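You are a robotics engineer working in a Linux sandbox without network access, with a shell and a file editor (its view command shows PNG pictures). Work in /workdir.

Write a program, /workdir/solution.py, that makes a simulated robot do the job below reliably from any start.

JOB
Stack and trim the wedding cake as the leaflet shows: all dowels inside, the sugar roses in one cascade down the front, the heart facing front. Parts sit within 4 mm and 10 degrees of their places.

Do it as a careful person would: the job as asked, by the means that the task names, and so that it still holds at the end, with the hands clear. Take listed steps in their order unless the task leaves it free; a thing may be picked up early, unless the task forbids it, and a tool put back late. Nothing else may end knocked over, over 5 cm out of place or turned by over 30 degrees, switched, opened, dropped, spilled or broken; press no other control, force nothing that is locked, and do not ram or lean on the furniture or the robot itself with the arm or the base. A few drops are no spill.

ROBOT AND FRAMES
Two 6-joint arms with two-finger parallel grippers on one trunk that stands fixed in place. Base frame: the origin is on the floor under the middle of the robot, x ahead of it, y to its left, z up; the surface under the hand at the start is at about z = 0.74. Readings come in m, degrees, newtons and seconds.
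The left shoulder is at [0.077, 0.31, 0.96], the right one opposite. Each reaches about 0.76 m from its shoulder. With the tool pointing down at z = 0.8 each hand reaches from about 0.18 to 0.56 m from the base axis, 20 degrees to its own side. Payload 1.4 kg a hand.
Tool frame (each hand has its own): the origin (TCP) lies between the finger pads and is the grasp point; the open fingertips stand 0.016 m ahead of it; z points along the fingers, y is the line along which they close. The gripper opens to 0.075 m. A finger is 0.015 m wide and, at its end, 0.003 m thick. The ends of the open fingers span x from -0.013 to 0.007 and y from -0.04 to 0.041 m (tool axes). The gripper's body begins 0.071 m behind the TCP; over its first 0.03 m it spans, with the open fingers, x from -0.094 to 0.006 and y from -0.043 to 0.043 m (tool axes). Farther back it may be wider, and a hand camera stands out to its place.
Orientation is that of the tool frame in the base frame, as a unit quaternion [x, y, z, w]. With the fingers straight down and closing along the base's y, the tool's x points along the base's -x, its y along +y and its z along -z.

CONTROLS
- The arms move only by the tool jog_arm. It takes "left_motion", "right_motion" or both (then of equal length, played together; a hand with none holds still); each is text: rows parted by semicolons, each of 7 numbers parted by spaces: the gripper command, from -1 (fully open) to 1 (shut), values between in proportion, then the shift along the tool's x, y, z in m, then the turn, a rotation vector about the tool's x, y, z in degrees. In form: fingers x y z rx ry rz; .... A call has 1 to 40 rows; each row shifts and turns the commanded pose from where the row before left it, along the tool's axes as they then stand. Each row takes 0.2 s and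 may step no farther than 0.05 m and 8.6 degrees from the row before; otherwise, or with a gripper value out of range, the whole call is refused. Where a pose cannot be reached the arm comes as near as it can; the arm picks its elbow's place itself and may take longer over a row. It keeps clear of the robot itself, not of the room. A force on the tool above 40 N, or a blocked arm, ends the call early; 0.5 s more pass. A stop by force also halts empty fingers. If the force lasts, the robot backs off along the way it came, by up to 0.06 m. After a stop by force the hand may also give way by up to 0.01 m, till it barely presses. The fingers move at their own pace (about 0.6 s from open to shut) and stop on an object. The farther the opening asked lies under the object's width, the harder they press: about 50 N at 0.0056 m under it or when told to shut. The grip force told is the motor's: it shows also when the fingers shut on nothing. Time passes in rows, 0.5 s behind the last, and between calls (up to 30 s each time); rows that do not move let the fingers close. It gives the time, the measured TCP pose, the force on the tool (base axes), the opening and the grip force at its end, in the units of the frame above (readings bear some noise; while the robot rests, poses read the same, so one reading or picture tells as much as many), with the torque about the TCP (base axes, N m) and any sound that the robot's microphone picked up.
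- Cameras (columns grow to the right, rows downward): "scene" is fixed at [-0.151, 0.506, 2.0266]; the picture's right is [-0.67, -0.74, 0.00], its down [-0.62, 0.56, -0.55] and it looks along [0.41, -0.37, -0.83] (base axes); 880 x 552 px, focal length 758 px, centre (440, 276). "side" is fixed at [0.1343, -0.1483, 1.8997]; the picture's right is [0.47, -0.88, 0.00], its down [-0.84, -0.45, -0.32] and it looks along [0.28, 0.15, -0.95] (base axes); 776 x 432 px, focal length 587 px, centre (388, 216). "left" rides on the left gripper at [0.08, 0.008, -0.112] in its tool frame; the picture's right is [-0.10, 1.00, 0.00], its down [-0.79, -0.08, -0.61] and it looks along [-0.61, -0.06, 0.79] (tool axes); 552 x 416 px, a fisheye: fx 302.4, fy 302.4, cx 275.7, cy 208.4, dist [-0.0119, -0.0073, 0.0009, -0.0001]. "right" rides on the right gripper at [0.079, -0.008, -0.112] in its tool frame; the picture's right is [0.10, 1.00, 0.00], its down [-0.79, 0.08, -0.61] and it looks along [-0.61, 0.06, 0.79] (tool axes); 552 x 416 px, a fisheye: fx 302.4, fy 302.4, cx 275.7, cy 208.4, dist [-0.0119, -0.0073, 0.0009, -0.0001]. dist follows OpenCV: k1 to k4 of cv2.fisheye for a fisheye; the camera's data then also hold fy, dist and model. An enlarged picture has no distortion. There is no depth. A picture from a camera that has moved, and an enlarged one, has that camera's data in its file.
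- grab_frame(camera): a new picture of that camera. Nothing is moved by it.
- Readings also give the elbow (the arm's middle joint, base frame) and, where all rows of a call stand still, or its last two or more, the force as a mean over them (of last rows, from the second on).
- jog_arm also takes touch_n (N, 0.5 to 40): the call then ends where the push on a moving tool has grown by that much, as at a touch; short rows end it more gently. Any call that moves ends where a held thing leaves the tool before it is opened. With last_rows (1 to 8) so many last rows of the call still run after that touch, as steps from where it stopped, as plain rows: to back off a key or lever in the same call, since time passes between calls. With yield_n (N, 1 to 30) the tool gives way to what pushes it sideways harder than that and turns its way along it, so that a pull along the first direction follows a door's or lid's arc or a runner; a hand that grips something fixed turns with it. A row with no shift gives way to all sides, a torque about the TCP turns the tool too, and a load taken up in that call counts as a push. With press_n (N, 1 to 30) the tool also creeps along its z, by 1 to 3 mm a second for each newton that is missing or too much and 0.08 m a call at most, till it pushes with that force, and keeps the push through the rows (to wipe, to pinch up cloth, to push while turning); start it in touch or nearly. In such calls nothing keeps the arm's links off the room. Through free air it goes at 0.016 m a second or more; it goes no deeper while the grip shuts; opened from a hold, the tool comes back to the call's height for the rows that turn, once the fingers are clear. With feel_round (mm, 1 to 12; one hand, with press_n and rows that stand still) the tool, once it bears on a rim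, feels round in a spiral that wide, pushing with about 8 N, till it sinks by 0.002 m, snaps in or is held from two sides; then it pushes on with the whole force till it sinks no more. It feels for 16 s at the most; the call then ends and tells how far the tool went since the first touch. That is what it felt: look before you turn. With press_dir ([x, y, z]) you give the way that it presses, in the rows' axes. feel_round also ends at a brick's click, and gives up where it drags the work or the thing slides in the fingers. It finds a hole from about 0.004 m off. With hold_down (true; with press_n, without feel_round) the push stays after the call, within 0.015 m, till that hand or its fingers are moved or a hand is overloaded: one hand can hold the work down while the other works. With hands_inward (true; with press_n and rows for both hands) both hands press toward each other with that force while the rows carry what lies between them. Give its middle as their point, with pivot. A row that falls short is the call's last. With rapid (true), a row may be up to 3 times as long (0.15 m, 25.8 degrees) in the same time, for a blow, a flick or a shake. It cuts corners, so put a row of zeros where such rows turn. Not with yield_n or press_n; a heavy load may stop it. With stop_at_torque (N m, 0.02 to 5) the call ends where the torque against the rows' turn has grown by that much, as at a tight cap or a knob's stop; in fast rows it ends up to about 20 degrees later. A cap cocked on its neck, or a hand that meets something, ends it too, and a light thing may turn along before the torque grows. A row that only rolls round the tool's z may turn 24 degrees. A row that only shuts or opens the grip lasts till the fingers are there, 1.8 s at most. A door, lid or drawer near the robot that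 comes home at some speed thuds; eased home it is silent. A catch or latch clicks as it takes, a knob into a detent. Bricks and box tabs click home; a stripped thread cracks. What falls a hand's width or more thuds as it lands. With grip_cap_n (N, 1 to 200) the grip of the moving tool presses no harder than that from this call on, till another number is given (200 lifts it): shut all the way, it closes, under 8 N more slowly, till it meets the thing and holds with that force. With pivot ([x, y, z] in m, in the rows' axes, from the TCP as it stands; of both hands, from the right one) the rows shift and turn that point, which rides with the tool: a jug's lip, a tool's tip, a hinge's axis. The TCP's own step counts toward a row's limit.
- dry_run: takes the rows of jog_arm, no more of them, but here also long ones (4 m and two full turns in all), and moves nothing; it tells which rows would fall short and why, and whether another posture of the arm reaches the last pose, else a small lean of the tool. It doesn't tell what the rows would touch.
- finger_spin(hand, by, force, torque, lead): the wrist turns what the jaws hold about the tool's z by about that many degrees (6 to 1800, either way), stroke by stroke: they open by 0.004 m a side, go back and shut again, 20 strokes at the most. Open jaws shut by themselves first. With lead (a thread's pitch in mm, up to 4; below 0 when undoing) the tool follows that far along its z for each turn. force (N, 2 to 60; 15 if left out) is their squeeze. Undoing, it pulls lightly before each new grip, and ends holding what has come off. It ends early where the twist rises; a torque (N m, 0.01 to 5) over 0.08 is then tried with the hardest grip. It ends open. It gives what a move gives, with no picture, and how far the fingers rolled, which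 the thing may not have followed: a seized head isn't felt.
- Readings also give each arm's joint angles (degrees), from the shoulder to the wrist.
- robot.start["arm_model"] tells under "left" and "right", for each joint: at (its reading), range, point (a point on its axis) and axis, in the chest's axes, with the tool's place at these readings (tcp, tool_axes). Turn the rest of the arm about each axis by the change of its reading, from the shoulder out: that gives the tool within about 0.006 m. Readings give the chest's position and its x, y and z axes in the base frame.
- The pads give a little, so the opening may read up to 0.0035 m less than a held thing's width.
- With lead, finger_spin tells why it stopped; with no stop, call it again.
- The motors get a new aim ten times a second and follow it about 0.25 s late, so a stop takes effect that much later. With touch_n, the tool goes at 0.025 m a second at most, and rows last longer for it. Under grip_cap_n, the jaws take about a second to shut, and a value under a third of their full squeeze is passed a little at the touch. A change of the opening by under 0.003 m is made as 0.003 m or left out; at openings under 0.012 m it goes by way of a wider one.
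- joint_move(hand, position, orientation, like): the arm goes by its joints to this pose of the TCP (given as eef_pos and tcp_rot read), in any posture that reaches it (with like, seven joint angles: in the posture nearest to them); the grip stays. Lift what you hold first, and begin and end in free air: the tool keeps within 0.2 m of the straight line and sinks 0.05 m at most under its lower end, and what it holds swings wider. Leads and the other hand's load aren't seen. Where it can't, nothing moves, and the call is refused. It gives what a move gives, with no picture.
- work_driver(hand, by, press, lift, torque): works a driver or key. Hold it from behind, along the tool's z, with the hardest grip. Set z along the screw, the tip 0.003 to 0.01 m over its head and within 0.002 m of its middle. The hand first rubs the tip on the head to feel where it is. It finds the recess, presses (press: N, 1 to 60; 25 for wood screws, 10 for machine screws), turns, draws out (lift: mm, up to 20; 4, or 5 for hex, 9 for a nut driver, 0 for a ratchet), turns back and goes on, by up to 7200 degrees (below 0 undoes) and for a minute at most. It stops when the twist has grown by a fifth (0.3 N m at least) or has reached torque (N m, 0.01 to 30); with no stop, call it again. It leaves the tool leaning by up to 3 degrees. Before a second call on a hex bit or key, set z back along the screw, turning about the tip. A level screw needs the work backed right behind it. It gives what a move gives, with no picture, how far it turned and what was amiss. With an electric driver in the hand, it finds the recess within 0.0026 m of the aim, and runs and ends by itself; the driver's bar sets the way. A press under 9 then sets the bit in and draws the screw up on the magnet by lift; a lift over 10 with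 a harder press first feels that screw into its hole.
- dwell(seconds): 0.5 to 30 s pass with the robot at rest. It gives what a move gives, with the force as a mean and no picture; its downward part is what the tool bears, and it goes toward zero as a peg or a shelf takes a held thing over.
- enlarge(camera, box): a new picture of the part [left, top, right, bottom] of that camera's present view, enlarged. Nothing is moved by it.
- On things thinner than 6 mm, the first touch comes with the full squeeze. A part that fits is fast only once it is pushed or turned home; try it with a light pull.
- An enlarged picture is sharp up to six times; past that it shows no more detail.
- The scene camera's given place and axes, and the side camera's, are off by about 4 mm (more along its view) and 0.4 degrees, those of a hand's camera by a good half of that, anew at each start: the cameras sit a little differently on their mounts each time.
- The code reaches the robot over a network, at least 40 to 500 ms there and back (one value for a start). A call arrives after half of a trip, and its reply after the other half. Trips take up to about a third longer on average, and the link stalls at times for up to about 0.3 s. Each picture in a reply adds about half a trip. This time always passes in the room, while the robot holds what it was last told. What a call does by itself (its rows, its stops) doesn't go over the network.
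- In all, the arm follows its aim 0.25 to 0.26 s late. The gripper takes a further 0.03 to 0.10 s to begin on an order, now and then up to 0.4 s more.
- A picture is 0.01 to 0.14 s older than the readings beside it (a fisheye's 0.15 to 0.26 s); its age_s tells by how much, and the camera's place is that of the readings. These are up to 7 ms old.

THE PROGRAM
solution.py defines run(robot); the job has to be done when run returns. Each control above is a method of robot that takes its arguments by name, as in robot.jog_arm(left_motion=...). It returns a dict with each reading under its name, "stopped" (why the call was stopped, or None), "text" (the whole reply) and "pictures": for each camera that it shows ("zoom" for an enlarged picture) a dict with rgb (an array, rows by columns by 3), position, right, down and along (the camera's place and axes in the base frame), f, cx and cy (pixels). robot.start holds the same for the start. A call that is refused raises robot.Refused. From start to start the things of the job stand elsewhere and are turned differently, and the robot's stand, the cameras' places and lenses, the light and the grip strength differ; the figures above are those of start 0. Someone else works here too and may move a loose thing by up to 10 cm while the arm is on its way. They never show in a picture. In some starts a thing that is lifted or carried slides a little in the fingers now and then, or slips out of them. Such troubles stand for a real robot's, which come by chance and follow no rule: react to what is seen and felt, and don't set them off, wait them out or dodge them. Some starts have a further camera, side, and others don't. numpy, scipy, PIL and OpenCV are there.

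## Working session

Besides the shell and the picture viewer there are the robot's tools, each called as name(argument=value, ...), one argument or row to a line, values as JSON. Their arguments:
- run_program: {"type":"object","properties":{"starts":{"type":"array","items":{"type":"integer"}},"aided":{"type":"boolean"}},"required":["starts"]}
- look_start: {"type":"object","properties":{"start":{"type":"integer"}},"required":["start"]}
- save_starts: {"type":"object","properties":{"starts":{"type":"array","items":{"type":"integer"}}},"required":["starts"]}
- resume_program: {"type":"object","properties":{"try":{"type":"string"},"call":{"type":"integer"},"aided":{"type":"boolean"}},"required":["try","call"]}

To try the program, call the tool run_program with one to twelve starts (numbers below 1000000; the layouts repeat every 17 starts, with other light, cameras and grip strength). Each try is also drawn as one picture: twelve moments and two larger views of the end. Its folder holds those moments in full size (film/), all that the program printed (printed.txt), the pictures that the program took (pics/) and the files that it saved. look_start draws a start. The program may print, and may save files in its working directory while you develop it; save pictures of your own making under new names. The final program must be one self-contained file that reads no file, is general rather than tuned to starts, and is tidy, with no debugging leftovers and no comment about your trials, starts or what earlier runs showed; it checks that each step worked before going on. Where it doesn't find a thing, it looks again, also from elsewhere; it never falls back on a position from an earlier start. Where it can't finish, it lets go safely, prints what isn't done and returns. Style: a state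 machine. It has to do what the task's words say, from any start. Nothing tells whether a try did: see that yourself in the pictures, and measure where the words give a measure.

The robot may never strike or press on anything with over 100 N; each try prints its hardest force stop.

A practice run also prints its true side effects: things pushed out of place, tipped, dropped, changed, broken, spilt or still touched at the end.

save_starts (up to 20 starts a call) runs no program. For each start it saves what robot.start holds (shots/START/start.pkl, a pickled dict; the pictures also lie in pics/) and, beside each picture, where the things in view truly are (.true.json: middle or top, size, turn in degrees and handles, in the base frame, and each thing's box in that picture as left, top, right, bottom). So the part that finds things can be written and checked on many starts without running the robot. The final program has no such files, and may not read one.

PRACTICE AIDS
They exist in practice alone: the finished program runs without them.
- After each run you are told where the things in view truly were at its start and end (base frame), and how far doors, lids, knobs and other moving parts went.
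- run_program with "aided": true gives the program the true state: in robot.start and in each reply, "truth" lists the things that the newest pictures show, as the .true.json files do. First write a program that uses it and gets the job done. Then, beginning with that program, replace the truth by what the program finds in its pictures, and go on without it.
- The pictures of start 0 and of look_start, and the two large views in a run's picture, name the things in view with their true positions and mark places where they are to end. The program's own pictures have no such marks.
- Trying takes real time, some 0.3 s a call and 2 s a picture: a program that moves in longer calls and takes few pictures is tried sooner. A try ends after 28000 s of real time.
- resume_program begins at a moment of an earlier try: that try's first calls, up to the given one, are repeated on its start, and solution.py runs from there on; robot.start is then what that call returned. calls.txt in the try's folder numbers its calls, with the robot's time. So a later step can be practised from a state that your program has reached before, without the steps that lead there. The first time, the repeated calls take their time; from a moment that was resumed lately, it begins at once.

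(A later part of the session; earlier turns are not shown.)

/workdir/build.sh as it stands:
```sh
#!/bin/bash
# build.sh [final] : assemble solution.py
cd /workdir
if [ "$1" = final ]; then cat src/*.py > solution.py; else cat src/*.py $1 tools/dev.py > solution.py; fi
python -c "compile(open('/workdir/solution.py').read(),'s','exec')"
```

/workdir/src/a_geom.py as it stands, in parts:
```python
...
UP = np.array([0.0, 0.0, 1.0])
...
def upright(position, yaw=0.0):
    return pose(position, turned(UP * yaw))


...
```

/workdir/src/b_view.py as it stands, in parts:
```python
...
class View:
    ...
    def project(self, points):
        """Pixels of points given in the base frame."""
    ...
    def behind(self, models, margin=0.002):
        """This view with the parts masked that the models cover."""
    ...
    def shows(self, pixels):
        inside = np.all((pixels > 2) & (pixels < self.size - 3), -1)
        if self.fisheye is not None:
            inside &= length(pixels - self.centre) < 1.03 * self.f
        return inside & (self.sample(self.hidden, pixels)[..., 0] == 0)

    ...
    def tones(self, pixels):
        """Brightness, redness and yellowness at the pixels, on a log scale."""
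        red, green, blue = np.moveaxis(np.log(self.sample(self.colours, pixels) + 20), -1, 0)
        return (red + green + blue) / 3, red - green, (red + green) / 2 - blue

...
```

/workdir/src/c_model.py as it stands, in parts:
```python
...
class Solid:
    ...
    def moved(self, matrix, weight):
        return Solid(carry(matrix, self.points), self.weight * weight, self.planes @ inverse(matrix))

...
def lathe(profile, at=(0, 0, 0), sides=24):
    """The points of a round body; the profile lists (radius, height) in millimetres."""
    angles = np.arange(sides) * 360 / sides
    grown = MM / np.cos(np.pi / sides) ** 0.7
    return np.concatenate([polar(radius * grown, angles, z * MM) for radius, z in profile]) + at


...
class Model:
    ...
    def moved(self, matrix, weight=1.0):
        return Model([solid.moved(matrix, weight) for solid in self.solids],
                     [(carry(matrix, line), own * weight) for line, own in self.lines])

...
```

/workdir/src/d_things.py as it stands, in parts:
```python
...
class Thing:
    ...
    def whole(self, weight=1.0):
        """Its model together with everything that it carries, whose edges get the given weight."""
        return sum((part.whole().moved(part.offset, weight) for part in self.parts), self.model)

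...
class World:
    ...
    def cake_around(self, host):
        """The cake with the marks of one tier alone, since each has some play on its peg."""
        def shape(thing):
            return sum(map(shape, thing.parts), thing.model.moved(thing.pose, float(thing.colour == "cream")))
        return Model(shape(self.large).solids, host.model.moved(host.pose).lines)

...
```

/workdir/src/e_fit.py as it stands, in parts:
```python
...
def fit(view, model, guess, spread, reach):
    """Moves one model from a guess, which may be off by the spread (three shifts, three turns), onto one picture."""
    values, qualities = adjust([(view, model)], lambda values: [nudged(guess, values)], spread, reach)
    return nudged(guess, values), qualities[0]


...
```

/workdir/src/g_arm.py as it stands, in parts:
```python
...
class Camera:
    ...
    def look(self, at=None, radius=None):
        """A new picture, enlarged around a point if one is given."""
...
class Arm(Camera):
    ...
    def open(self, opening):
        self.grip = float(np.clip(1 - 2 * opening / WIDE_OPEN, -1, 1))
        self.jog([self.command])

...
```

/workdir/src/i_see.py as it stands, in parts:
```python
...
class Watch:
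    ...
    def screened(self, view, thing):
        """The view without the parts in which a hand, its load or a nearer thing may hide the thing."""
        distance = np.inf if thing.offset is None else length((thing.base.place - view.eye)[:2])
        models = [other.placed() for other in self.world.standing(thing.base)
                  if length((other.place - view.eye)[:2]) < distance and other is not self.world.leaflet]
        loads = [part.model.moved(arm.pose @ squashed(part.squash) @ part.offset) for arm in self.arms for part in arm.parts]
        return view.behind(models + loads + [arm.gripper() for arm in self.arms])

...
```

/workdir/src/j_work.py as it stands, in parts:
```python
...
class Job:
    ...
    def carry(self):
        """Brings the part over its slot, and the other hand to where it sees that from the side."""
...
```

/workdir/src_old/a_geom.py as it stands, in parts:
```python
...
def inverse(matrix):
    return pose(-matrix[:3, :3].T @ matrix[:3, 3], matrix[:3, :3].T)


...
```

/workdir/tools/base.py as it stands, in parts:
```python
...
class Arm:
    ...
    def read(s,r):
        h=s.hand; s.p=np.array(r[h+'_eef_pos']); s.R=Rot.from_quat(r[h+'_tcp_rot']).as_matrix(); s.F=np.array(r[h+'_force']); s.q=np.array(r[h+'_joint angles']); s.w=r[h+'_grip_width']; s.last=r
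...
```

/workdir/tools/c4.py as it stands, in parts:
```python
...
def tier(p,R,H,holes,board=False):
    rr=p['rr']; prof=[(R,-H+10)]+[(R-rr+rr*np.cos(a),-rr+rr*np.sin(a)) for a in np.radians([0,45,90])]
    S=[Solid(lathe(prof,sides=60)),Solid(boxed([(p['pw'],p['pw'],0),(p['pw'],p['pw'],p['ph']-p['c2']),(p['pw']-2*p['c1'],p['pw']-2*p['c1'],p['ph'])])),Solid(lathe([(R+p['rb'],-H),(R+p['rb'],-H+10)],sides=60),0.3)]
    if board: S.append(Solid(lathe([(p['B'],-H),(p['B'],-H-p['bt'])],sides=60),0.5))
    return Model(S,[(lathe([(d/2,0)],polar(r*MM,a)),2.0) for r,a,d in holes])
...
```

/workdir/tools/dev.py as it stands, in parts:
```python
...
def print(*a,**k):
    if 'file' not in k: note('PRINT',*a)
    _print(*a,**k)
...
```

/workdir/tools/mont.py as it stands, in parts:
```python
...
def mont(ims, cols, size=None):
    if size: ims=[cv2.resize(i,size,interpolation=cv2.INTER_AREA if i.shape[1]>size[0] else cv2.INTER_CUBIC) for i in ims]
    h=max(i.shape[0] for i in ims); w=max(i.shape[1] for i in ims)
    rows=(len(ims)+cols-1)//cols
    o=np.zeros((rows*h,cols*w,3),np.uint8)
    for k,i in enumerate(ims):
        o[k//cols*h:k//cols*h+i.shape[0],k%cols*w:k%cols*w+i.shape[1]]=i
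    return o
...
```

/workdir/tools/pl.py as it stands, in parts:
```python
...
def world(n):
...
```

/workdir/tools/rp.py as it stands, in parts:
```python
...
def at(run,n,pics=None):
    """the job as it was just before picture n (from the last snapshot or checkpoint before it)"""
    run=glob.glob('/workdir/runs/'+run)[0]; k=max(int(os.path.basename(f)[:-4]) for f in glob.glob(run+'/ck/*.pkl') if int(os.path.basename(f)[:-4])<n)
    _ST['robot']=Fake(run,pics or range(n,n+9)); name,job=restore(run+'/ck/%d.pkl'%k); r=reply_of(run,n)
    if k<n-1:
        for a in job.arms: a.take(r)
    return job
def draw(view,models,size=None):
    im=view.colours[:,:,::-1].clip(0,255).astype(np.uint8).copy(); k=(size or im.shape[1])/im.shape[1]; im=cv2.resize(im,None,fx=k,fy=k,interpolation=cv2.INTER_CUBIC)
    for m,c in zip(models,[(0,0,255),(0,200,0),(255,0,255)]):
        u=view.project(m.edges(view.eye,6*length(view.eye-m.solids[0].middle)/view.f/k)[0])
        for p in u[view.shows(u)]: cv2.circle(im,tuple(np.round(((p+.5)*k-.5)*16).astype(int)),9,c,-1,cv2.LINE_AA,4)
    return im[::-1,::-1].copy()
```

```bash
cd /workdir; ./build.sh; for f in $(grep -l "] R lift" runs/*/log.txt); do echo "# $f"; grep "] R " $f | sed -E 's/^\[[^]]*\] R //' | awk '/^cap/{c=$0; next} /tier/{printf "\n%s: ", $0; next} /^lift/{printf "[%s] ", c} /^(lift|turn|wait|down)/{printf "%s t%s w%s z%s l%s; ", $1,$3,$5,$9,$11; next} /resid/{printf "r%s ", $2} /slipped/{printf "SLIP "}'; echo; done | cut -c1-260
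```

```text
# runs/029_start103/log.txt

medium tier 13.7: [cap 9.5 w 13.6 13.6 f 6.3] lift t40 w13.6 z19.1 l27.7; turn t45 w13.6 z20.1 l27.7; wait t61 w13.6 z22.1 l27.6; down t63 w13.6 z22.5 l27.6; r0.998 r0.997 
small tier 14.0: [cap 8.5 w 13.6 13.6 f 6.7] lift t120 w13.6 z18.0 l32.1; turn t126 w13.6 z18.3 l32.4; wait t141 w13.6 z18.3 l32.5; down t144 w13.6 z18.0 l32.2; r1.004 r1.003 
# runs/030_start104/log.txt

medium tier 13.4: [cap 11.0 w 13.4 13.2 f 7.7] lift t51 w13.2 z17.6 l31.2; 
the medium tier has slipped out of the fingers: 
small tier 13.7: [cap 9.0 w 13.4 13.4 f 8.3] lift t86 w13.4 z19.2 l28.0; turn t92 w13.4 z19.2 l28.0; wait t108 w13.4 z19.2 l28.0; down t110 w13.4 z19.2 l28.1; r1.005 r1.006 
# runs/030_start105/log.txt

medium tier 14.0: 
the fingers do not get around the medium tier: 
small tier 13.1: [cap 11.5 w 12.9 12.7 f 8.4] lift t111 w12.7 z23.7 l28.2; turn t119 w12.7 z23.6 l28.3; wait t136 w12.7 z23.6 l28.3; down t139 w12.7 z23.7 l28.3; r0.972 r0.973 
# runs/030_start106/log.txt

medium tier 12.8: [cap 13.5 w 12.2 11.9 f 11.2] lift t60 w11.9 z18.4 l28.2; turn t66 w11.6 z18.8 l28.2; wait t82 w11.6 z19.9 l28.1; down t84 w11.6 z20.2 l28.1; r0.902 r0.902 
small tier 14.8: [cap 5.0 w 16.0 14.3 f 3.0] lift t133 w14.6 z19.5 l32.0; turn t139 w14.6 z19.6 l32.2; wait t155 w14.6 z19.6 l32.2; down t157 w14.6 z19.6 l32.0; r1.004 r1.004 
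# runs/030_start107/log.txt

medium tier 13.1: [cap 11.5 w 13.1 12.8 f 8.4] lift t45 w12.7 z18.6 l27.7; turn t50 w12.7 z19.3 l27.6; wait t66 w12.7 z21.2 l27.6; down t68 w12.7 z21.4 l27.6; r0.944 r0.943 
small tier 13.4: [cap 5.0 w 16.6 13.4 f 4.3] lift t115 w13.7 z18.7 l27.8; turn t120 w13.7 z19.1 l28.2; wait t136 w13.7 z19.8 l28.2; down t138 w13.7 z19.9 l27.9; r0.995 r0.996 
```

```bash
cd /workdir; python tools/sm.py 039_start117 039_start113 039_start110 039_start118| cut -c1-330
```

```text
# 039_start110
11 lod L [-0.2 0. -31. ] t0.6 y-0.6 n6 e1 q94/86/87/91 h0.62@0.8
49 lod L [-0.9 0.1 -30.8] t1.5 y0.4 n14 e2 q92/97/89/78 h0.26@2.9
111 lod L [0. -0.6 -26.7] t0.3 y0.0 n5 e1 q94/88/89/81 h0.62@0.9
146 lod L [0.6 0. -30. ] t0.5 y1.0 n6 e1 q96/92/84/89 h0.62@0.9
184 met R [0.5 0.2 -1.8] t0.2 y0.6 n9 e2 q90/93/61/86 h0.98@-0.0
244 shd R [0.5 -0.4 -25.9] t1.1 y0.0 n5 e1 q88/90/35/58 seek2 h0.14@15.3
279 shd R [-0.3 0.3 -26.6] t1.1 y-0.5 n7 e1 q93/95/62/54 seek3 h0.69@-0.4
324 shd L [0.5 -0.2 -25.2] t1.0 y0.2 n8 e1 q93/89/47/68 seek2 h0.62@0.9
371 smt R  n0 e0 q99/99/99/99 
374 smt R [0.3 -0.3 -1.7] t2.3 y0.4 n6 e1 q78/93/87/87 h0.95@-0.0
424 blr R [-0.4 -0.3 -20.1] t1.7 y0.2 n9 e1 q85/90/55/81 h0.46@0.3
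471 pir R [-0.3 0.4 -18.3] t0.2 y-0.4 n7 e1 q80/92/60/61 seek1 h0.46@-0.1
512 blr R [-0.7 0.3 -19. ] t0.9 y-0.4 n8 e1 q87/91/48/60 seek1 h0.42@-0.5
558 pir R [-0. 0.1 -17.5] t1.3 y-0.5 n5 e1 q80/91/65/72 h0.53@-0.3
593 blr R [0. -0.3 -16.8] t1.0 y-0.4 n8 e1 q74/75/66/56 seek1 h0.49@0.2
637 heT R [-0.1 -0.5 -21.6] t1.8 y0.2 n8 e1 q79/68/75/85 h0.79@0.1 <682 The cake is finished.>
# 039_start113
22 lod L [-0.5 0.6 -29.6] t0.4 y0.5 n5 e1 q93/93/85/86 h0.22@35.7
57 lod L [0.2 0.9 -33.6] t0.8 y-0.6 n7 e1 q95/97/87/87 h0.30@2.9
100 lod L [-0.9 0.7 -28.6] t0.5 y-0.7 n7 e1 q93/94/85/83 h0.18@12.9
141 lod L [0.1 -0.4 -29.2] t0.9 y-1.1 n8 e1 q95/95/81/79 h0.62@0.9
185 met* L  n0 e0 q99/99/99/99 
210 met R [0.5 0.7 -1.8] t2.9 y2.2 n7 e1 q88/92/46/76 h0.98@-0.1
262 shd L [0.5 0. -25.9] t1.1 y0.5 n15 e3 q92/94/70/66 seek1 h0.15@14.7
328 shd R [0.6 0.4 -24.5] t0.8 y-0.5 n6 e1 q94/95/57/66 seek1 h0.26@11.6
375 shd L [-0. 0.5 -25.2] t0.4 y0.2 n11 e2 q95/93/38/68 <410 In step 'seat': the short dowel sticks.> seek2 h0.54@0.9
436 smt R [0.4 -0.2 -1.8] t0.6 y2.5 n4 e1 q85/94/81/92 h0.94@0.1
479 blr R [-0.4 -0.6 -17.1] t0.3 y0.4 n5 e1 q86/92/66/83 h0.46@-0.3
516 pir R [-0.3 -0. -16.8] t0.4 y-0.2 n7 e1 q91/90/65/76 h0.42@-0.1
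557 blr R [0.2 0.2 -17.7] t0.4 y-0.2 n7 e1 q91/88/59/66 seek1 h0.49@-0.4
598 pir R [0. -0.1 -17.8] t1.1 y-0.4 n6 e1 q87/90/58/59 seek1 h0.53@0.1
636 blr R [0.8 -0.4 -17.7] t0.3 y-0.5 n11 e2 q60/60/53/53 seek5 h0.51@0.3
689 heT R [0.2 0.3 -23.4] t0.6 y-0.5 n5 e1 q83/91/75/79 h0.74@0.2 <730 The cake is finished.>
# 039_start117
22 lod L [-0.5 -0.6 -29.5] t0.6 y1.3 n6 e1 q96/94/88/88 h0.54@0.9
64 lod L [-1. 0.6 -29.4] t1.0 y-0.7 n11 e1 q61/95/70/22 seek1 h0.54@0.8
117 lod L [-0. -0.5 -30.8] t0.6 y0.2 n9 e1 q94/96/87/60 seek1 h0.54@0.9
164 lod L [0.1 -0.5 -26.8] t0.8 y1.1 n6 e1 q93/98/78/66 seek1 h0.13@24.2
202 met L [0.7 -0.5 -1.2] t0.8 y0.6 n6 e1 q91/91/95/68 seek1 h0.88@-0.2
254 shd L [-0.5 -0.1 -26.8] t1.0 y0.2 n6 e1 q78/90/65/53 seek3 h0.54@0.8
292 shd L [0.5 -0. -29.5] t2.2 y1.5 n24 e4 q63/75/33/31 <334 In step 'seat': the short dowel sticks.> <365 In step 'seat': the short dowel is not seen over the cake.> seek11 h0.62@0.9
403 shd L [0.5 -0.2 -25.2] t0.6 y-1.4 n14 e2 q56/87/65/66 <443 In step 'enter': the short dowel is not seen over the cake.> seek2 h0.62@0.8
475 smt L [-0.3 -0.3 -1.5] t1.1 y1.6 n7 e1 q62/89/94/86 h0.89@0.1
518 blr L [-0.7 -0.1 -16.1] t0.7 y0.2 n15 e2 q65/76/47/53 <567 In step 'seat': the blue rose is not seen over the cake.> seek6 h0.45@0.2
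593 pir L [-1.1 0.9 -17.5] t1.2 y-0.6 n10 e1 q70/70/73/53 seek2 h0.41@0.5
645 blr R [-0.7 -0.2 -17.5] t2.4 y-0.5 n19 e2 q61/70/51/68 seek1 h0.26@-0.3 h0.27@-0.2 h0.45@0.4
725 pir R [-0.9 -0.3 -19.1] t2.0 y0.4 n7 e1 q50/60/61/54 seek1 h0.42@-0.6
766 blr R [-14.3 -15.6 47. ] t3.1 y-1.7 n36 e5 q57/57/36/17 <854 In step 'enter': the blue rose does not go in.> <876 In step 'align': the blue rose is not seen over the cake.> <892 In step 'align': the blue rose is not seen over the cake.> <908 In step 'align': the blue rose is not seen over the cake.> <924 In step 'align': the
# 039_start118
15 lod L [-0.6 0. -30.8] t0.3 y-0.8 n7 e1 q89/92/83/88 h0.62@0.9
56 lod L [-0.1 -0.1 -29.6] t0.2 y-0.7 n5 e1 q94/96/87/82 h0.36@2.8
91 lod L [-0.5 0.2 -29.4] t0.7 y0.1 n5 e1 q93/95/84/77 h0.62@0.9
126 lod L [-0.4 0.7 -29.6] t0.1 y0.8 n5 e1 q94/95/80/92 h0.54@0.9
161 met* L  n0 e0 q99/99/99/99 
186 met L [1.3 0.7 -2.5] t1.2 y-0.5 n5 e1 q65/91/92/76 h0.93@-0.2
231 shd L [0.9 -0.7 -24.9] t0.8 y0.0 n6 e1 q85/89/50/68 seek1 h0.22@15.3
269 shd L [-0.9 -1. -27.2] t1.4 y-0.9 n5 e1 q90/82/75/66 seek1 h0.54@0.9
304 shd L [0.3 0.1 -24.6] t0.6 y-0.0 n6 e1 q93/89/42/77 h0.54@1.0
342 smt R [-0.1 0.4 -1.7] t0.7 y-1.6 n4 e1 q71/94/78/66 seek1 h0.96@0.0
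387 blr L [-0.1 1.2 -19.3] t1.2 y-0.0 n13 e2 q80/74/40/70 h0.35@-0.7
449 pir R [-0.3 -0.5 -17.8] t1.5 y0.6 n6 e1 q81/90/67/68 seek1 h0.62@0.4
488 blr R [-0.5 -0.6 -19. ] t1.3 y-0.6 n7 e1 q75/90/62/69 seek1 h0.43@-0.4
529 pir R [0.6 -0.3 -17.2] t1.5 y-0.1 n6 e1 q73/92/57/56 seek2 h0.44@-0.0
567 blr R [-1. -0. -21.2] t0.6 y-1.4 n7 e1 q64/89/56/57 seek1 h0.49@-0.1
608 heT L [-0.3 -0.2 -20.5] t0.7 y0.1 n10 e1 q79/75/87/76 h0.73@0.2 <664 The cake is finished.>
```

```bash
cd /workdir; cat tools/lg.sh; W=150 tools/lg.sh 039_start117 303 366 "register|grasp|SEEK"
```

```text
#!/bin/bash
# lg.sh run from to [grep -v pattern]
f=$(ls -d /workdir/runs/$1)/log.txt
awk -v a=$2 -v b=$3 '{n=substr($0,2,index($0," ")); match($0,/^\[ *[0-9]+/); n=substr($0,2,RLENGTH-1)+0; if(n>=a&&n<=b) print}' $f | grep -v "${4:-XXXX}" | sed 's/  */ /g; s/\[ /[/g; s/ \]/]/g; s/ tier//; s/see_//' | cut -c1-${W:-150}
[303 337] register left dowel rack q 0.98 [-0.1 -0.2 -0.3] [-0.1 0.1 0.1]
[303 337] grasp miss [1.1 -1.5 0.5]
[304 339] close left w 11.2 22.1
[305 341] go left 1 [550.4 246.1 826.4] [-10.2 39.7] err [-0.3 0. -2.5] 0.0 w 11.2 F [0. 0. -3.]
[305 341] ===== carry
[306 347] go left 6 [469.7 -25.1 1005.4] [-10. 39.7] err [2.3 -0.9 0.1] 0.3 w 10.8
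[307 347] locate left large q 0.85 [2.2 2.8 -0.] [-0.6 0.3 0.2] at [505.1 -0.2 850.] 0.0 corr [-1.8 -4.7 0.4] [-1. -0.2 -1.7]
[308 348] post [0.7 0.8 0.9 1.1] [70. 45.]
[310 351] go right 1 [419.7 -200.9 1029.7] [70. 45.] err [3.6 -1.9 2.] 0.5 w 75.2
[311 351] locate right large q 0.94 [4.8 -4.4 -6.1] [-1.4 -0.8 0.4] at [505.1 -0.2 850.] 0.0 corr [-1.5 -5.4 -5.3] [-1.2 0.9 6.1]
[313 351] orbit left 0.0
[313 351] orbit right -0.0
[313 351] SEEK [6.4 8.6 8.5 6.1] [7. 8.6 7.9 6.2]
[313 351] together q [63 85 85 60] sq 1.000 off [-2.1 0.9 48.8] lean 40.0 H [0.5 -0.1 0.1]
[313 351] miss [-18.5 -4.9 42.7] tilt 1.0 yaw -0.1
[314 354] go left 1 [488.3 -25.1 972.8] [-10.1 40.] err [0.3 -1.1 -0.6] 0.5 w 10.8
[316 354] orbit left -0.0
[316 354] orbit right -0.0
[316 354] together q [73 87 88 81] sq 1.000 off [-2.5 1.1 50.2] lean 38.2 H [0.1 -0.1 0.3]
[316 354] miss [2.9 1.4 11.9] tilt 1.7 yaw 0.7
[316 354] ===== align
[317 356] go left 1 [486.5 -24.6 966.1] [-9.5 39.9] err [-1.3 -1.9 0.9] 0.4 w 10.8
[319 356] together q [72 97 82 90] sq 1.000 off [-3.1 1.7 50.3] lean 39.0 H [0. 0.1 -0.1]
[319 356] miss [-1.1 -1.4 3.8] tilt 0.6 yaw 0.3
[320 358] go left 1 [486.5 -24.6 966.3] [-9.9 39.6] err [-1.2 -1. -3.6] 0.1 w 10.8
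[322 358] together q [74 98 78 80] sq 1.000 off [-3.1 1.7 50.7] lean 38.9 H [0. 0.1 0.1]
[322 358] miss [-1.6 -0.9 0.] tilt 0.6 yaw 0.4
[323 360] go left 1 [486.5 -24.7 966.7] [-9.9 39.5] err [-1.6 0.6 -5.3] 0.5 w 10.8
[325 360] together q [71 98 85 88] sq 1.000 off [-3.3 1.8 50.7] lean 38.9 H [0. -0.1 0.1]
[325 360] miss [-2.1 0.4 -0.3] tilt 0.4 yaw 0.2
[326 361] go left 1 [486.5 -24.9 966.7] [-10.1 39.2] err [0.5 0.4 1.8] 0.5 w 10.8
[328 361] together q [73 98 87 88] sq 1.000 off [-3.3 1.9 50.5] lean 39.0 H [0. 0. -0.1]
[328 361] miss [0.8 -0. 6.4] tilt 0.6 yaw 0.4
[328 361] ===== enter
[329 364] go left 1 [486.3 -24.6 954.5] [-9.9 39.6] err [-1. 0. -2.6] 0.3 w 10.8 F [5.4 -5. 1.]
[331 364] together q [76 95 84 75] sq 1.000 off [-3.3 1.7 50.8] lean 38.6 H [-0. 0.1 0.2]
[331 364] miss [-0.4 0.4 -12.5] tilt 1.1 yaw 0.6
[331 364] ===== seat
[332 366] go left 1 [486.1 -24.2 936.7] [-9.8 39.6] err [-0.8 -0. -3.8] 0.3 w 10.8 F [0.6 -0.9 0.8]
[334 366] SEEK [7.5 7.8 6.9 0.] [7.5 7.8 4.8 6.2]
[334 366] together q [75 78 47 62] sq 1.000 off [-3.2 1.7 22.9] lean 39.0 H [-0.1 -0.3 0.1]
[334 366] miss [-0.7 0.6 -1.2] tilt 0.8 yaw 0.7
[334 366] PRINT In step 'seat': the short dowel sticks.
[334 366] ===== recover
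[335 368] go left 1 [486.1 -24. 954.9] [-9.8 39.7] err [-0.1 -0.5 2.5] 0.3 w 10.8 F [0.5 0.6 -2.1]
[335 368] ===== carry
[336 372] go right 1 [270. -440. 1040.] [25. 15.] err [0.8 2.4 -0.7] 0.4 w 75.2
[337 374] go left 1 [467. -24.8 979.9] [-10.4 39.] err [0.1 -3.1 6.3] 0.8 w 10.8
[338 374] locate left large q 0.80 [-1.4 1.7 1.3] [-0. 0.3 -0.1] at [505.1 -0.2 850.] 0.0 corr [0.9 -2.9 -1.4] [-1.5 -0.2 -2.2]
[339 375] post [1.1 1.5 1.7 1.7] [70. 52.]
[341 378] go right 1 [430.6 -171.1 1016.1] [70. 52.] err [-2.6 -2.6 0.5] 0.6 w 75.2
[342 378] locate right large q 0.91 [-1.5 1.5 2.8] [0.2 -0.5 0.6] at [505.1 -0.2 850.] 0.0 corr [0.7 -6. -6.1] [-1.1 1.3 6.2]
[344 378] orbit left -0.0
[344 378] orbit right -0.0
[344 378] SEEK [7.4 8.5 3.3 3.2] [7.5 8.4 0.8 7.1]
[344 378] together q [74 84 33 31] sq 1.000 off [-2.4 1.1 23.] lean 41.0 H [0. -0. -0.]
[344 378] miss [-20.3 -5. 49.9] tilt 0.9 yaw -0.3
[345 382] go left 1 [488. -25.1 947.] [-10.5 41.] err [1.9 -0.6 -2.7] 0.4 w 10.8
[347 382] orbit left -0.2
[347 382] orbit right 0.1
[347 382] SEEK [7.5 7.8 4. 5.] [7.7 7.9 6.9 7.6]
[347 382] together q [77 79 68 75] sq 1.000 off [-3.2 1.6 35.1] lean 42.7 H [0. 0.1 -0.9]
[347 382] miss [-0. 0.6 -1.2] tilt 2.4 yaw -0.4
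[347 382] ===== align
[348 384] go left 1 [487.1 -24.8 951.1] [-10.5 42.7] err [-0.6 0.1 -5.9] 0.3 w 10.8
[350 384] together q [76 96 71 78] sq 1.000 off [-3.7 1.9 34.4] lean 42.6 H [0.2 0.1 0.1]
[350 384] miss [-0.4 0.4 -2.4] tilt 0.3 yaw 0.2
[350 384] ===== enter
[351 386] go left 1 [486.7 -24.7 938.4] [-10.4 42.3] err [-0.7 0.7 -0.6] 0.0 w 10.8 F [0.7 -0.2 1.6]
[353 386] SEEK [7.9 9.4 6.5 5.9] [7.9 9.4 9.1 6.]
[353 386] together q [79 94 91 60] sq 1.000 off [-3.7 1.9 26.7] lean 42.5 H [-0.1 -0.1 0.1]
[353 386] miss [-0.3 0.5 -0.2] tilt 0.1 yaw 0.2
[354 388] go left 1 [486.5 -24.7 946.7] [-10.3 42.4] err [0.2 0.3 1.1] 0.1 w 10.8 F [-0.1 -0.2 -3.1]
[356 388] SEEK [7.3 9.1 6.1 6.1] [7.6 9.6 7.2 8.1]
[356 388] together q [75 96 72 81] sq 1.000 off [-3.7 1.8 37.4] lean 42.6 H [0.1 0.1 -0.]
[356 388] miss [-0.4 0.3 -2.2] tilt 0.4 yaw 0.2
[356 388] ===== align
[357 390] go left 1 [486.7 -24.7 953.5] [-10.4 42.3] err [-0.4 0.1 1.9] 0.1 w 10.8
[359 390] SEEK [7.3 9.3 6.1 7.] [7.7 9.7 7.8 8.4]
[359 390] together q [76 96 78 84] sq 1.000 off [-3.6 1.7 45.4] lean 42.5 H [0.1 0. 0.]
[359 390] miss [-0.5 0.3 -2.1] tilt 0.4 yaw 0.2
[359 390] ===== enter
[360 392] go left 1 [486.9 -24.9 949.4] [-10.5 42.2] err [-0.4 0.5 -3.1] 0.4 w 10.8 F [0.7 0. 2.9]
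[362 392] together q [77 94 72 75] sq 1.000 off [-3.7 1.8 45.4] lean 42.6 H [-0.1 -0. -0.]
[362 392] miss [-0.5 0.4 -10.2] tilt 0.7 yaw 0.3
[362 392] ===== seat
[363 394] go left 1 [487. -25. 931.4] [-10.4 41.9] err [-0.5 0.6 -1.3] 0.2 w 10.8 F [0.7 -0.1 2.4]
[365 394] SEEK [7.4 7.6 5.3 0.] [7.3 7.5 0. 7.]
[365 394] together TROUBLE the short dowel is not seen over the cake [7.4 7.6 5.3 0.]
[365 394] PRINT In step 'seat': the short dowel is not seen over the cake.
[365 394] ===== recover
[366 397] go left 1 [486.5 -24.4 977.4] [-10.4 41.8] err [0.1 -0.3 1.2] 0.2 w 10.8 F [0.7 -0.3 -2.]
[366 397] ===== carry
```

```bash
cd /workdir; python tools/ovm.py 3 600 039_start117:330,331,334,353,359,365
```

```text
(no output)
```

View /workdir/my/m1.png

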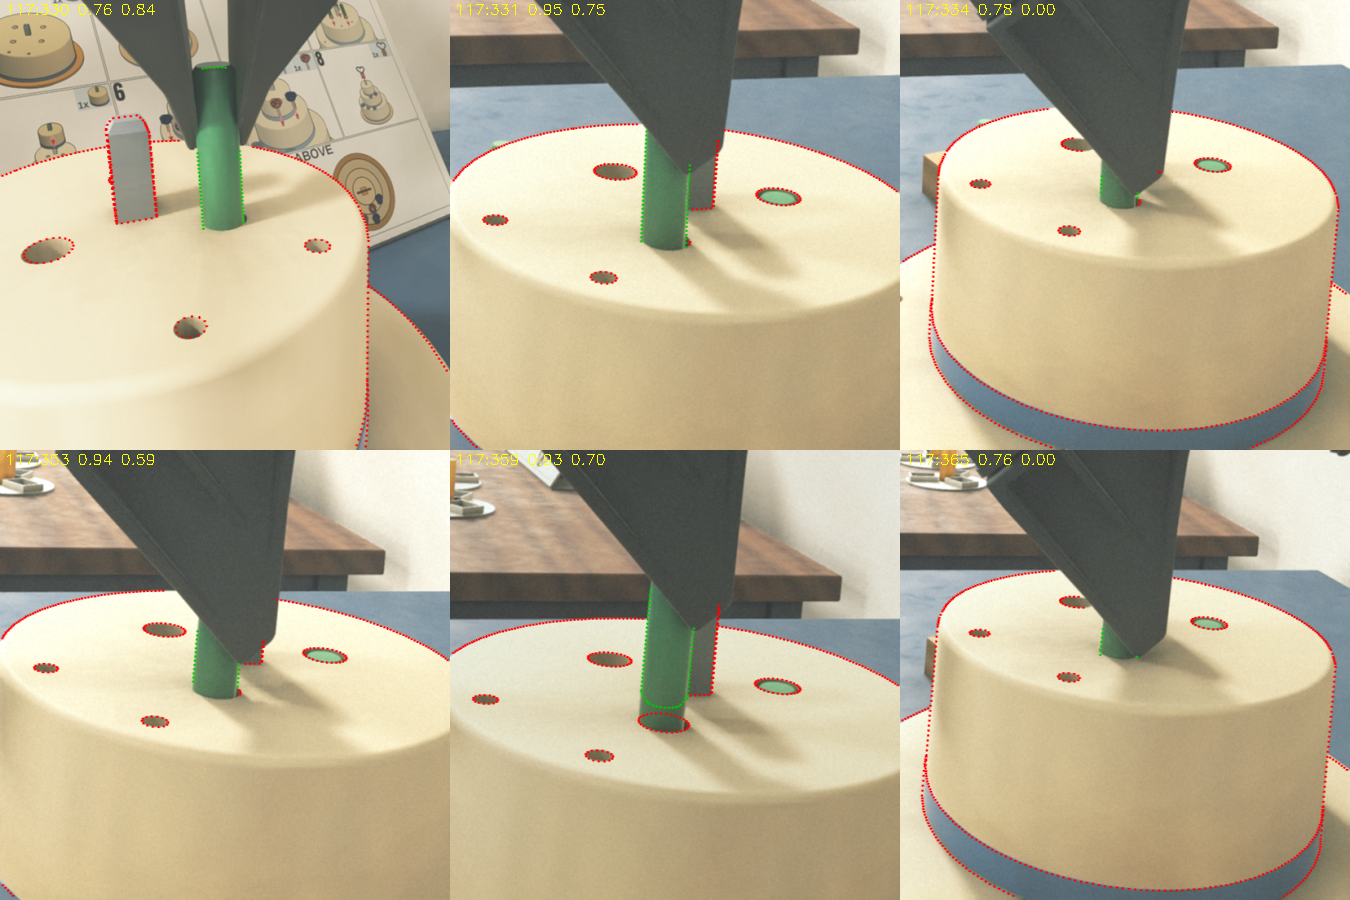

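```bash
cd /workdir; W=130 tools/lg.sh 039_start117 560 567 "register|grasp"; W=130 tools/lg.sh 039_start117 785 860 "register|grasp|  go|====="
```

```text
[561 600] together q [71 88 81 84] sq 1.000 off [-5.6 5.9 40.8] lean 44.6 H [-0. -0.2 -0.1]
[561 600] miss [0.5 1.1 4.2] tilt 0.1 yaw -0.3
[561 600] ===== enter
[562 602] go left 1 [451.4 79.6 882.8] [-60.2 44.6] err [-0.7 0.4 -0.5] 0.1 w 29.2 F [0.4 0.5 1.9]
[564 602] together q [73 87 76 72] sq 1.000 off [-5.4 5.7 40.7] lean 44.5 H [-0.1 -0. 0.1]
[564 602] miss [-0.1 0.7 -8.3] tilt 0.2 yaw -0.3
[564 602] ===== seat
[565 604] go left 1 [451.5 79.5 872.7] [-60. 44.7] err [0.3 -0.6 1.2] 0.1 w 29.2 F [0.3 1.2 2.4]
[567 604] SEEK [8. 8.6 6.8 2.9] [8. 8.4 1.1 4.]
[567 604] together TROUBLE the blue rose is not seen over the cake [8. 8.6 6.8 2.9]
[567 604] PRINT In step 'seat': the blue rose is not seen over the cake.
[567 604] ===== recover
[785 837] orbit right -4.5
[785 837] orbit left 0.0
[785 837] SEEK [7.1 6.8 7.2 5.] [7.3 6.8 7. 5.3]
[785 837] together q [70 68 72 50] sq 1.000 off [-5.9 1.1 43.1] lean 44.2 H [0.1 -0.1 1.8]
[785 837] miss [-7.1 -20.9 46.1] tilt 0.7 yaw 5.1
[786 841] go right 1 [463.9 -49.2 967.1] [49.7 44.2] err [0.4 -0.6 1.7] 0.4 w 28.8
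[788 841] orbit right -6.5
[788 841] orbit left -0.2
[788 841] SEEK [6.6 6.7 8.2 4.2] [6.5 6.6 5. 4.8]
[788 841] together q [65 66 81 41] sq 1.000 off [-6.7 1.3 43.1] lean 45.2 H [-0. 0. 0.1]
[788 841] miss [4.5 -4.4 13.3] tilt 0.8 yaw 7.0
[788 841] ===== align
[789 844] go right 1 [463.4 -49.8 959.1] [49.8 45.2] err [-1.4 1. -0.4] 0.3 w 28.8
[791 844] SEEK [5.8 6.1 8.5 4.7] [6. 6.3 5.5 4.7]
[791 844] together q [58 61 84 47] sq 1.000 off [-7.9 1.4 43.4] lean 45.0 H [-0.9 0. -0.1]
[791 844] miss [-1. 1.2 3.] tilt 1.0 yaw -0.2
[792 846] go right 1 [462.6 -50. 959.5] [49.6 44.2] err [-0.8 1.2 -0.4] 0.4 w 28.8
[794 846] SEEK [6. 6.2 8.4 4.7] [6.2 6.4 5.4 4.8]
[794 846] together q [59 62 84 46] sq 1.000 off [-8.5 1.4 43.5] lean 45.8 H [-0.2 0.1 -0.1]
[794 846] miss [-0.9 1.2 3.5] tilt 1.9 yaw 0.0
[795 848] go right 1 [462.6 -49.9 959.7] [49.9 44.2] err [-0.7 1.1 -0.3] 0.0 w 28.8
[797 848] SEEK [6.2 6.4 8.7 4.1] [6.4 6.3 5.6 4.]
[797 848] together q [62 63 86 40] sq 1.000 off [-8.6 1.4 43.5] lean 46.0 H [0. -0. -0.2]
[797 848] miss [-1. 1.2 3.7] tilt 2.0 yaw -0.1
[798 851] go right 1 [462.5 -49.8 959.8] [49.7 44.2] err [-0.3 -0. 0.9] 0.2 w 28.8
[800 851] SEEK [6. 6.2 8.5 4.2] [6.3 6.3 5.8 3.6]
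[800 851] together q [60 62 85 42] sq 1.000 off [-8.6 1.4 43.5] lean 46.3 H [0. -0. -0.2]
[800 851] miss [-0.5 0.4 4.7] tilt 2.5 yaw -0.5
[800 851] ===== enter
[801 854] go right 1 [462.3 -51.4 947.5] [49.8 46.3] err [2. 0.5 6.3] 1.2 w 28.8 F [2.1 2.4 2.1]
[803 854] SEEK [6.5 6.3 8.4 4.9] [6.3 6.4 6.5 5.5]
[803 854] together q [64 62 83 49] sq 1.000 off [-7.5 1.2 43.1] lean 46.3 H [0.4 0.4 -0.3]
[803 854] miss [2.1 1.3 -0.9] tilt 1.3 yaw -0.1
[804 856] go right 1 [462.7 -51.4 963.] [49.8 47.6] err [0.1 -0.6 -2.1] 0.2 w 28.8 F [-0.5 0.2 -2.1]
[806 856] SEEK [6.2 6.7 8.3 4.6] [6.3 6.7 5.8 4.4]
[806 856] together q [62 66 82 45] sq 1.000 off [-7.2 1.1 43.1] lean 46.3 H [0. 0.4 -0.2]
[806 856] miss [-0.1 -1.2 5.] tilt 1.2 yaw -0.6
[806 856] ===== align
[807 858] go right 1 [463.1 -51.1 958.9] [49.4 47.3] err [1.7 0.9 2.5] 0.8 w 28.8
[809 858] SEEK [6.6 7.1 8.6 3.7] [6.6 6.8 6.1 4.6]
[809 858] together q [66 70 86 36] sq 1.000 off [-7.1 1.1 43.] lean 46.3 H [0.3 -0. -0.]
[809 858] miss [2.5 1.1 7.5] tilt 1.8 yaw -0.9
[810 860] go right 1 [462.5 -51.2 958.8] [49.2 48.1] err [-2. -0.3 -2.8] 0.2 w 28.8
[812 860] SEEK [6.5 7.1 8.3 4.9] [6.6 7.2 6.4 5.2]
[812 860] together q [65 70 83 49] sq 1.000 off [-7.3 1.1 43.] lean 46.5 H [-0.2 0. -0.2]
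[812 860] miss [-1.7 -1.5 0.3] tilt 1.3 yaw -1.0
[813 863] go right 1 [462.6 -51.2 958.8] [49.1 47.8] err [-0.2 -0.4 -1.4] 0.3 w 28.8
[815 863] SEEK [7.1 6.7 8.2 4.8] [7.5 6.9 6.3 6.]
[815 863] together q [70 67 82 47] sq 1.000 off [-7.6 1.1 43.2] lean 46.1 H [0.1 -0.1 0.1]
[815 863] miss [-0.4 0.8 3.3] tilt 2.1 yaw -1.0
[815 863] ===== enter
[816 866] go right 1 [463.1 -50.6 947.2] [50.1 46.1] err [0.7 1.8 6.5] 1.1 w 28.8 F [-3.1 -1.7 -0.2]
[818 866] SEEK [6.6 7. 8.3 4.8] [6.8 6.9 6.6 6.1]
[818 866] together q [65 69 83 48] sq 1.000 off [-7.6 1.1 43.1] lean 46.4 H [0.1 -0.3 0.1]
[818 866] miss [1.2 2.4 -0.5] tilt 0.9 yaw 0.6
[819 868] go right 1 [462.5 -51. 963.] [50.8 47.3] err [-0.5 -0.6 -1.5] 0.3 w 28.8 F [-0.1 0.5 -2.9]
[821 868] SEEK [6.4 7. 8.5 3.7] [6.5 7. 8.5 3.6]
[821 868] together q [64 69 84 36] sq 1.000 off [-7.7 1.1 43.1] lean 47.0 H [-0.1 0.1 0.]
[821 868] miss [-0.8 -0.9 4.8] tilt 0.4 yaw 0.7
[821 868] ===== align
[822 870] go right 1 [462.9 -50.5 959.1] [51. 46.9] err [-0.4 0.8 1.8] 0.5 w 28.8
[824 870] SEEK [6.5 7.2 8.6 5.5] [6.6 7.2 6. 6.3]
[824 870] together q [65 71 86 55] sq 1.000 off [-7.8 1.1 43.1] lean 46.7 H [0.1 0.1 -0.]
[824 870] miss [-0.2 1. 6.6] tilt 0.7 yaw 1.1
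[825 872] go right 1 [462.6 -51. 959.1] [51.4 47.2] err [0.9 -0.4 0.6] 0.2 w 28.8
[827 872] SEEK [6.4 7.1 8.6 5.2] [6.4 7.1 8.4 4.2]
[827 872] together q [64 71 86 51] sq 1.000 off [-7.4 1. 43.] lean 46.8 H [-0. 0. 0.1]
[827 872] miss [1.1 -0.1 5.] tilt 0.6 yaw 1.3
[828 875] go right 1 [462.9 -50.6 959.] [51.7 47.3] err [0.8 0.5 1.7] 0.1 w 28.8
[830 875] SEEK [6.2 7. 8.4 4.6] [6.4 7.2 5.4 5.5]
[830 875] together q [61 70 84 46] sq 1.000 off [-7.6 1.1 43.1] lean 47.0 H [-0. 0.1 0.1]
[830 875] miss [1.1 -0.2 4.7] tilt 0.5 yaw 1.3
[831 877] go right 1 [462.9 -50.6 959.] [51.7 47.2] err [0.5 -0.1 0.1] 0.2 w 28.8
[833 877] SEEK [6.6 6.9 8.3 4.9] [6.8 7. 5.6 5.3]
[833 877] together q [65 68 83 48] sq 1.000 off [-7.7 1.1 43.1] lean 47.1 H [0. 0. 0.1]
[833 877] miss [0.3 -0.3 3.9] tilt 0.4 yaw 1.4
[833 877] ===== enter
[834 880] go right 1 [463. -50.7 947.1] [51.9 47.1] err [1.6 1.3 3.6] 1.1 w 28.8 F [0. -0.7 5.1]
[836 880] SEEK [5.7 5.8 8.3 5.2] [5.7 6. 6.5 4.2]
[836 880] together q [57 57 82 52] sq 1.000 off [-7.5 1. 42.9] lean 47.2 H [0. -0.2 -0.4]
[836 880] miss [1.7 2. -2.3] tilt 1.3 yaw 0.8
[837 882] go right 1 [462.4 -50.9 962.7] [51.4 48.3] err [0.3 -0.1 1.8] 0.2 w 28.8 F [0.4 0.2 -2.6]
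[839 882] SEEK [6.5 6.7 8.5 4.9] [6.4 6.6 5.8 5.8]
[839 882] together q [64 66 85 49] sq 1.000 off [-7.6 1.1 42.8] lean 48.4 H [0.1 0.3 0.1]
[839 882] miss [-0.2 -0.5 7.7] tilt 0.7 yaw 1.0
[839 882] ===== align
[840 884] go right 1 [462.8 -50.4 958.9] [51.6 48.3] err [-0.7 0.3 -2.5] 0.3 w 28.8
[842 884] SEEK [6.9 6.6 8.2 4.2] [6.8 6.7 6.2 5.3]
[842 884] together q [68 65 82 42] sq 1.000 off [-7.5 1. 42.8] lean 47.9 H [-0. -0.1 -0.4]
[842 884] miss [-0.3 0. 2.7] tilt 0.7 yaw 0.8
[842 884] ===== enter
[843 887] go right 1 [462.7 -50.5 946.8] [51.4 48.1] err [1.3 1.7 6.1] 1.0 w 28.8 F [-0.4 -1.1 4.4]
[845 887] SEEK [6.5 6.5 8.4 4.8] [6.6 6.6 6.2 4.7]
[845 887] together q [65 65 83 48] sq 1.000 off [-8. 1.1 42.8] lean 48.8 H [0.4 -0.4 0.2]
[845 887] miss [1.4 2.2 -1.4] tilt 1.3 yaw 0.9
[846 890] go right 1 [462. -51.1 962.6] [51.7 49.7] err [-0.3 -1.5 0.8] 0.2 w 28.8 F [-0.4 0.7 -2.7]
[848 890] SEEK [6.2 7. 8.5 4.6] [6.2 7. 5. 4.8]
[848 890] together q [62 69 85 45] sq 1.000 off [-7.9 1.1 42.7] lean 49.4 H [-0.3 0.7 -0.3]
[848 890] miss [-1.3 -0.9 6.9] tilt 0.7 yaw 0.7
[848 890] ===== align
[849 892] go right 1 [462.9 -50.4 958.8] [51.4 49.] err [-0.5 -0.5 -0.] 0.2 w 28.8
[851 892] SEEK [6.5 6.9 8.4 5.1] [6.4 6.9 6. 5.4]
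[851 892] together q [64 69 83 50] sq 1.000 off [-7.3 1. 42.7] lean 48.9 H [0.1 -0.1 -0.3]
[851 892] miss [-0.1 -0.3 5.3] tilt 0.8 yaw 0.4
[851 892] ===== enter
[852 895] go right 1 [462.7 -50.3 946.6] [51.2 49.3] err [1.7 0.8 6.3] 0.9 w 28.8 F [-1.4 -0.3 2.3]
[854 895] SEEK [6.4 6.2 8. 5.] [6.5 6.2 6.6 5.6]
[854 895] together q [63 61 79 50] sq 1.000 off [-7.7 1.1 42.6] lean 49.6 H [0.2 -0.1 -0.]
[854 895] miss [1.8 1.5 -0.8] tilt 1.3 yaw 0.2
[854 895] PRINT In step 'enter': the blue rose does not go in.
[854 895] ===== recover
[855 897] go right 1 [463.9 -49.3 974.5] [51.1 50.4] err [-1.1 -0.8 1.] 0.1 w 28.8 F [1. 0.6 -2.9]
[855 897] ===== carry
[856 902] go left 1 [270. 440. 1040.] [-25. 15.] err [1.3 -5.4 3.9] 0.6 w 74.8
[857 903] go right 1 [448.9 -64.9 999.6] [50.9 49.6] err [0. -2.2 3.1] 0.4 w 28.8
[858 903] locate right large q 0.72 [-2.3 3.3 2.2] [0.3 -0.4 0.5] at [505.1 -0.2 850.] 0.0 corr [15. -17.2 -9.9] [-8.4 2.8 -2.1]
[859 906] post [0.6 0.6 0.7 0.9] [-40. 45.]
```

```bash
cd /workdir; python tools/ovm.py 3 640 039_start117:787,788,799,800,802,567
```

```text
(no output)
```

View /workdir/my/m1.png

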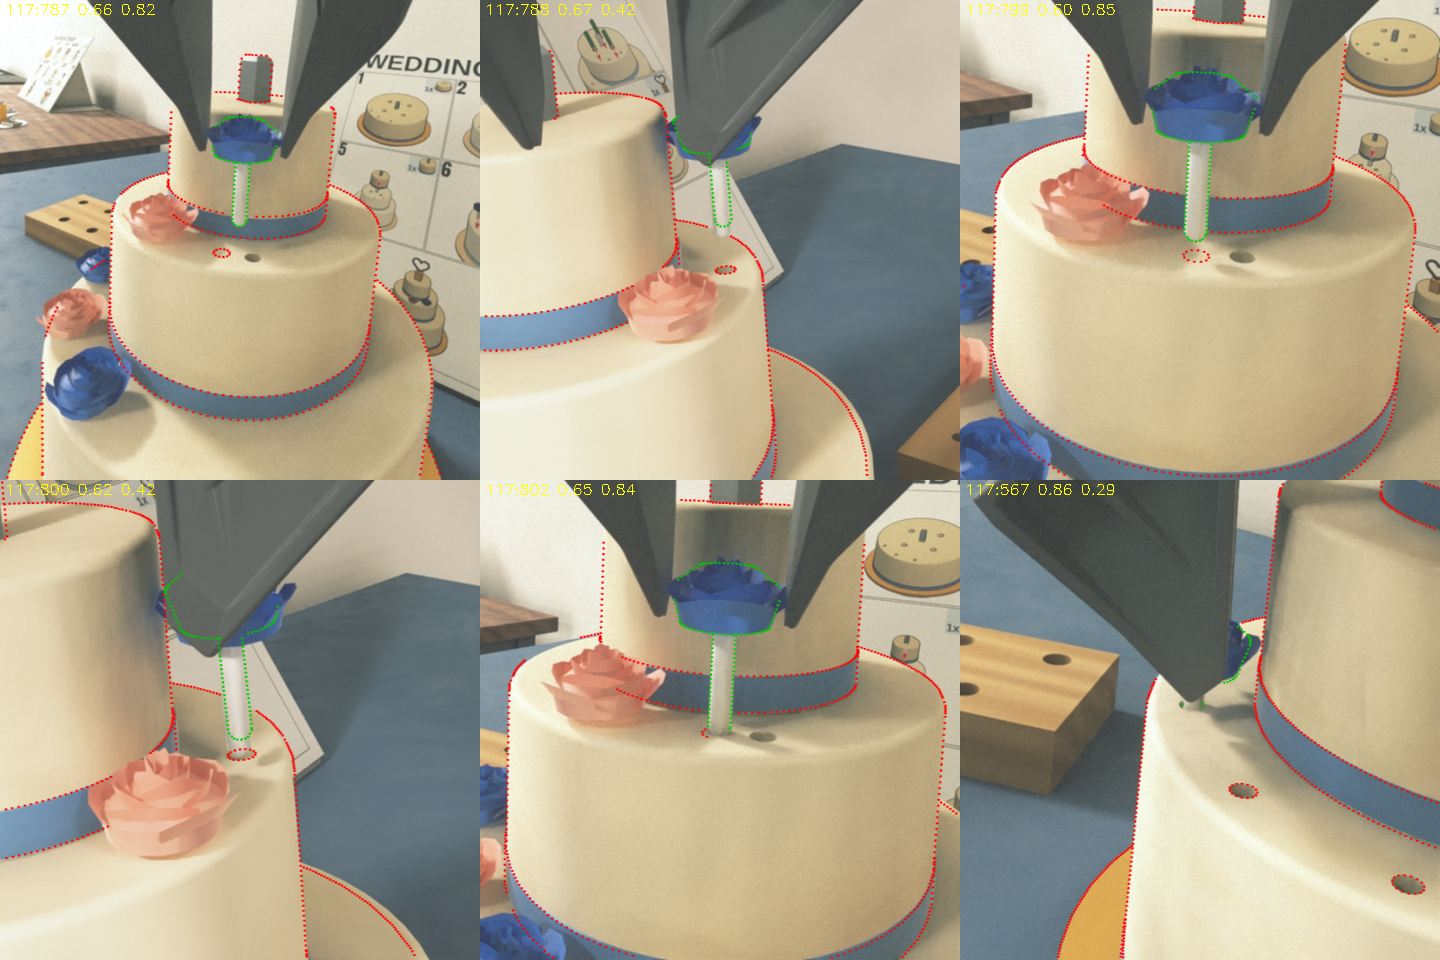

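```bash
cd /workdir; cat > tools/t1.py <<'E'
exec(open('/workdir/tools/rp.py').read())
ims=[]
for n in (784,787):
    job=at('039_start117',n); W=job.watch; part,slot,arm=job.part,job.slot,job.arm; tier=slot.host
    view=arm.look((part.foot + slot.mouth) / 2 + 0.25 * part.height * UP,0.07); view=W.screened(view,tier)
    placed,q = fit(view, W.world.cake_around(tier).moved(inverse(tier.pose)), tier.pose, (0.004,) * 3 + (1.0, 1.0, 0.1), 0.006)
    turns=np.arange(-10,10.1,1)
    view = view.behind([part.whole().moved(placed @ part.offset) for part in tier.parts])
    rings = np.array([[lathe([(share * diameter, 0)], hole, 8) for share in (0.25, 0.8)] for hole, diameter in tier.holes])
    pixels = view.project(np.array([carry(placed @ upright((0, 0, 0), turn), rings) for turn in turns]))
    bright, shown = view.tones(pixels)[0], view.shows(pixels)
    d=(np.median(bright[:, :, 1], -1) - bright[:, :, 0].mean(-1))* shown[:, :, 0].all(-1)
    np.set_printoptions(precision=2); print(q); print(d.T[3:])
    view.colours[view.hidden>0]*=0.6
    ims.append(draw(view,[W.world.cake_around(tier).moved(placed@inverse(tier.pose))],700))
cv2.imwrite('/workdir/my/m1.png',mont(ims,2))
E
python tools/t1.py
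```

```text
0.8096393897364768
[[-0.   -0.   -0.    0.    0.    0.    0.    0.    0.   -0.   -0.   -0.   -0.   -0.   -0.    0.    0.    0.    0.    0.    0.  ]
 [-0.02 -0.05 -0.07 -0.08 -0.05  0.03  0.    0.    0.    0.    0.    0.    0.    0.    0.   -0.   -0.   -0.   -0.   -0.    0.  ]]
0.6718710007678521
[[-0.   -0.   -0.   -0.   -0.   -0.   -0.    0.    0.    0.    0.    0.    0.    0.   -0.   -0.   -0.   -0.   -0.    0.    0.  ]
 [ 0.    0.04  0.03  0.06  0.05 -0.01 -0.04 -0.   -0.   -0.   -0.   -0.    0.    0.    0.    0.    0.    0.    0.    0.   -0.  ]]
```

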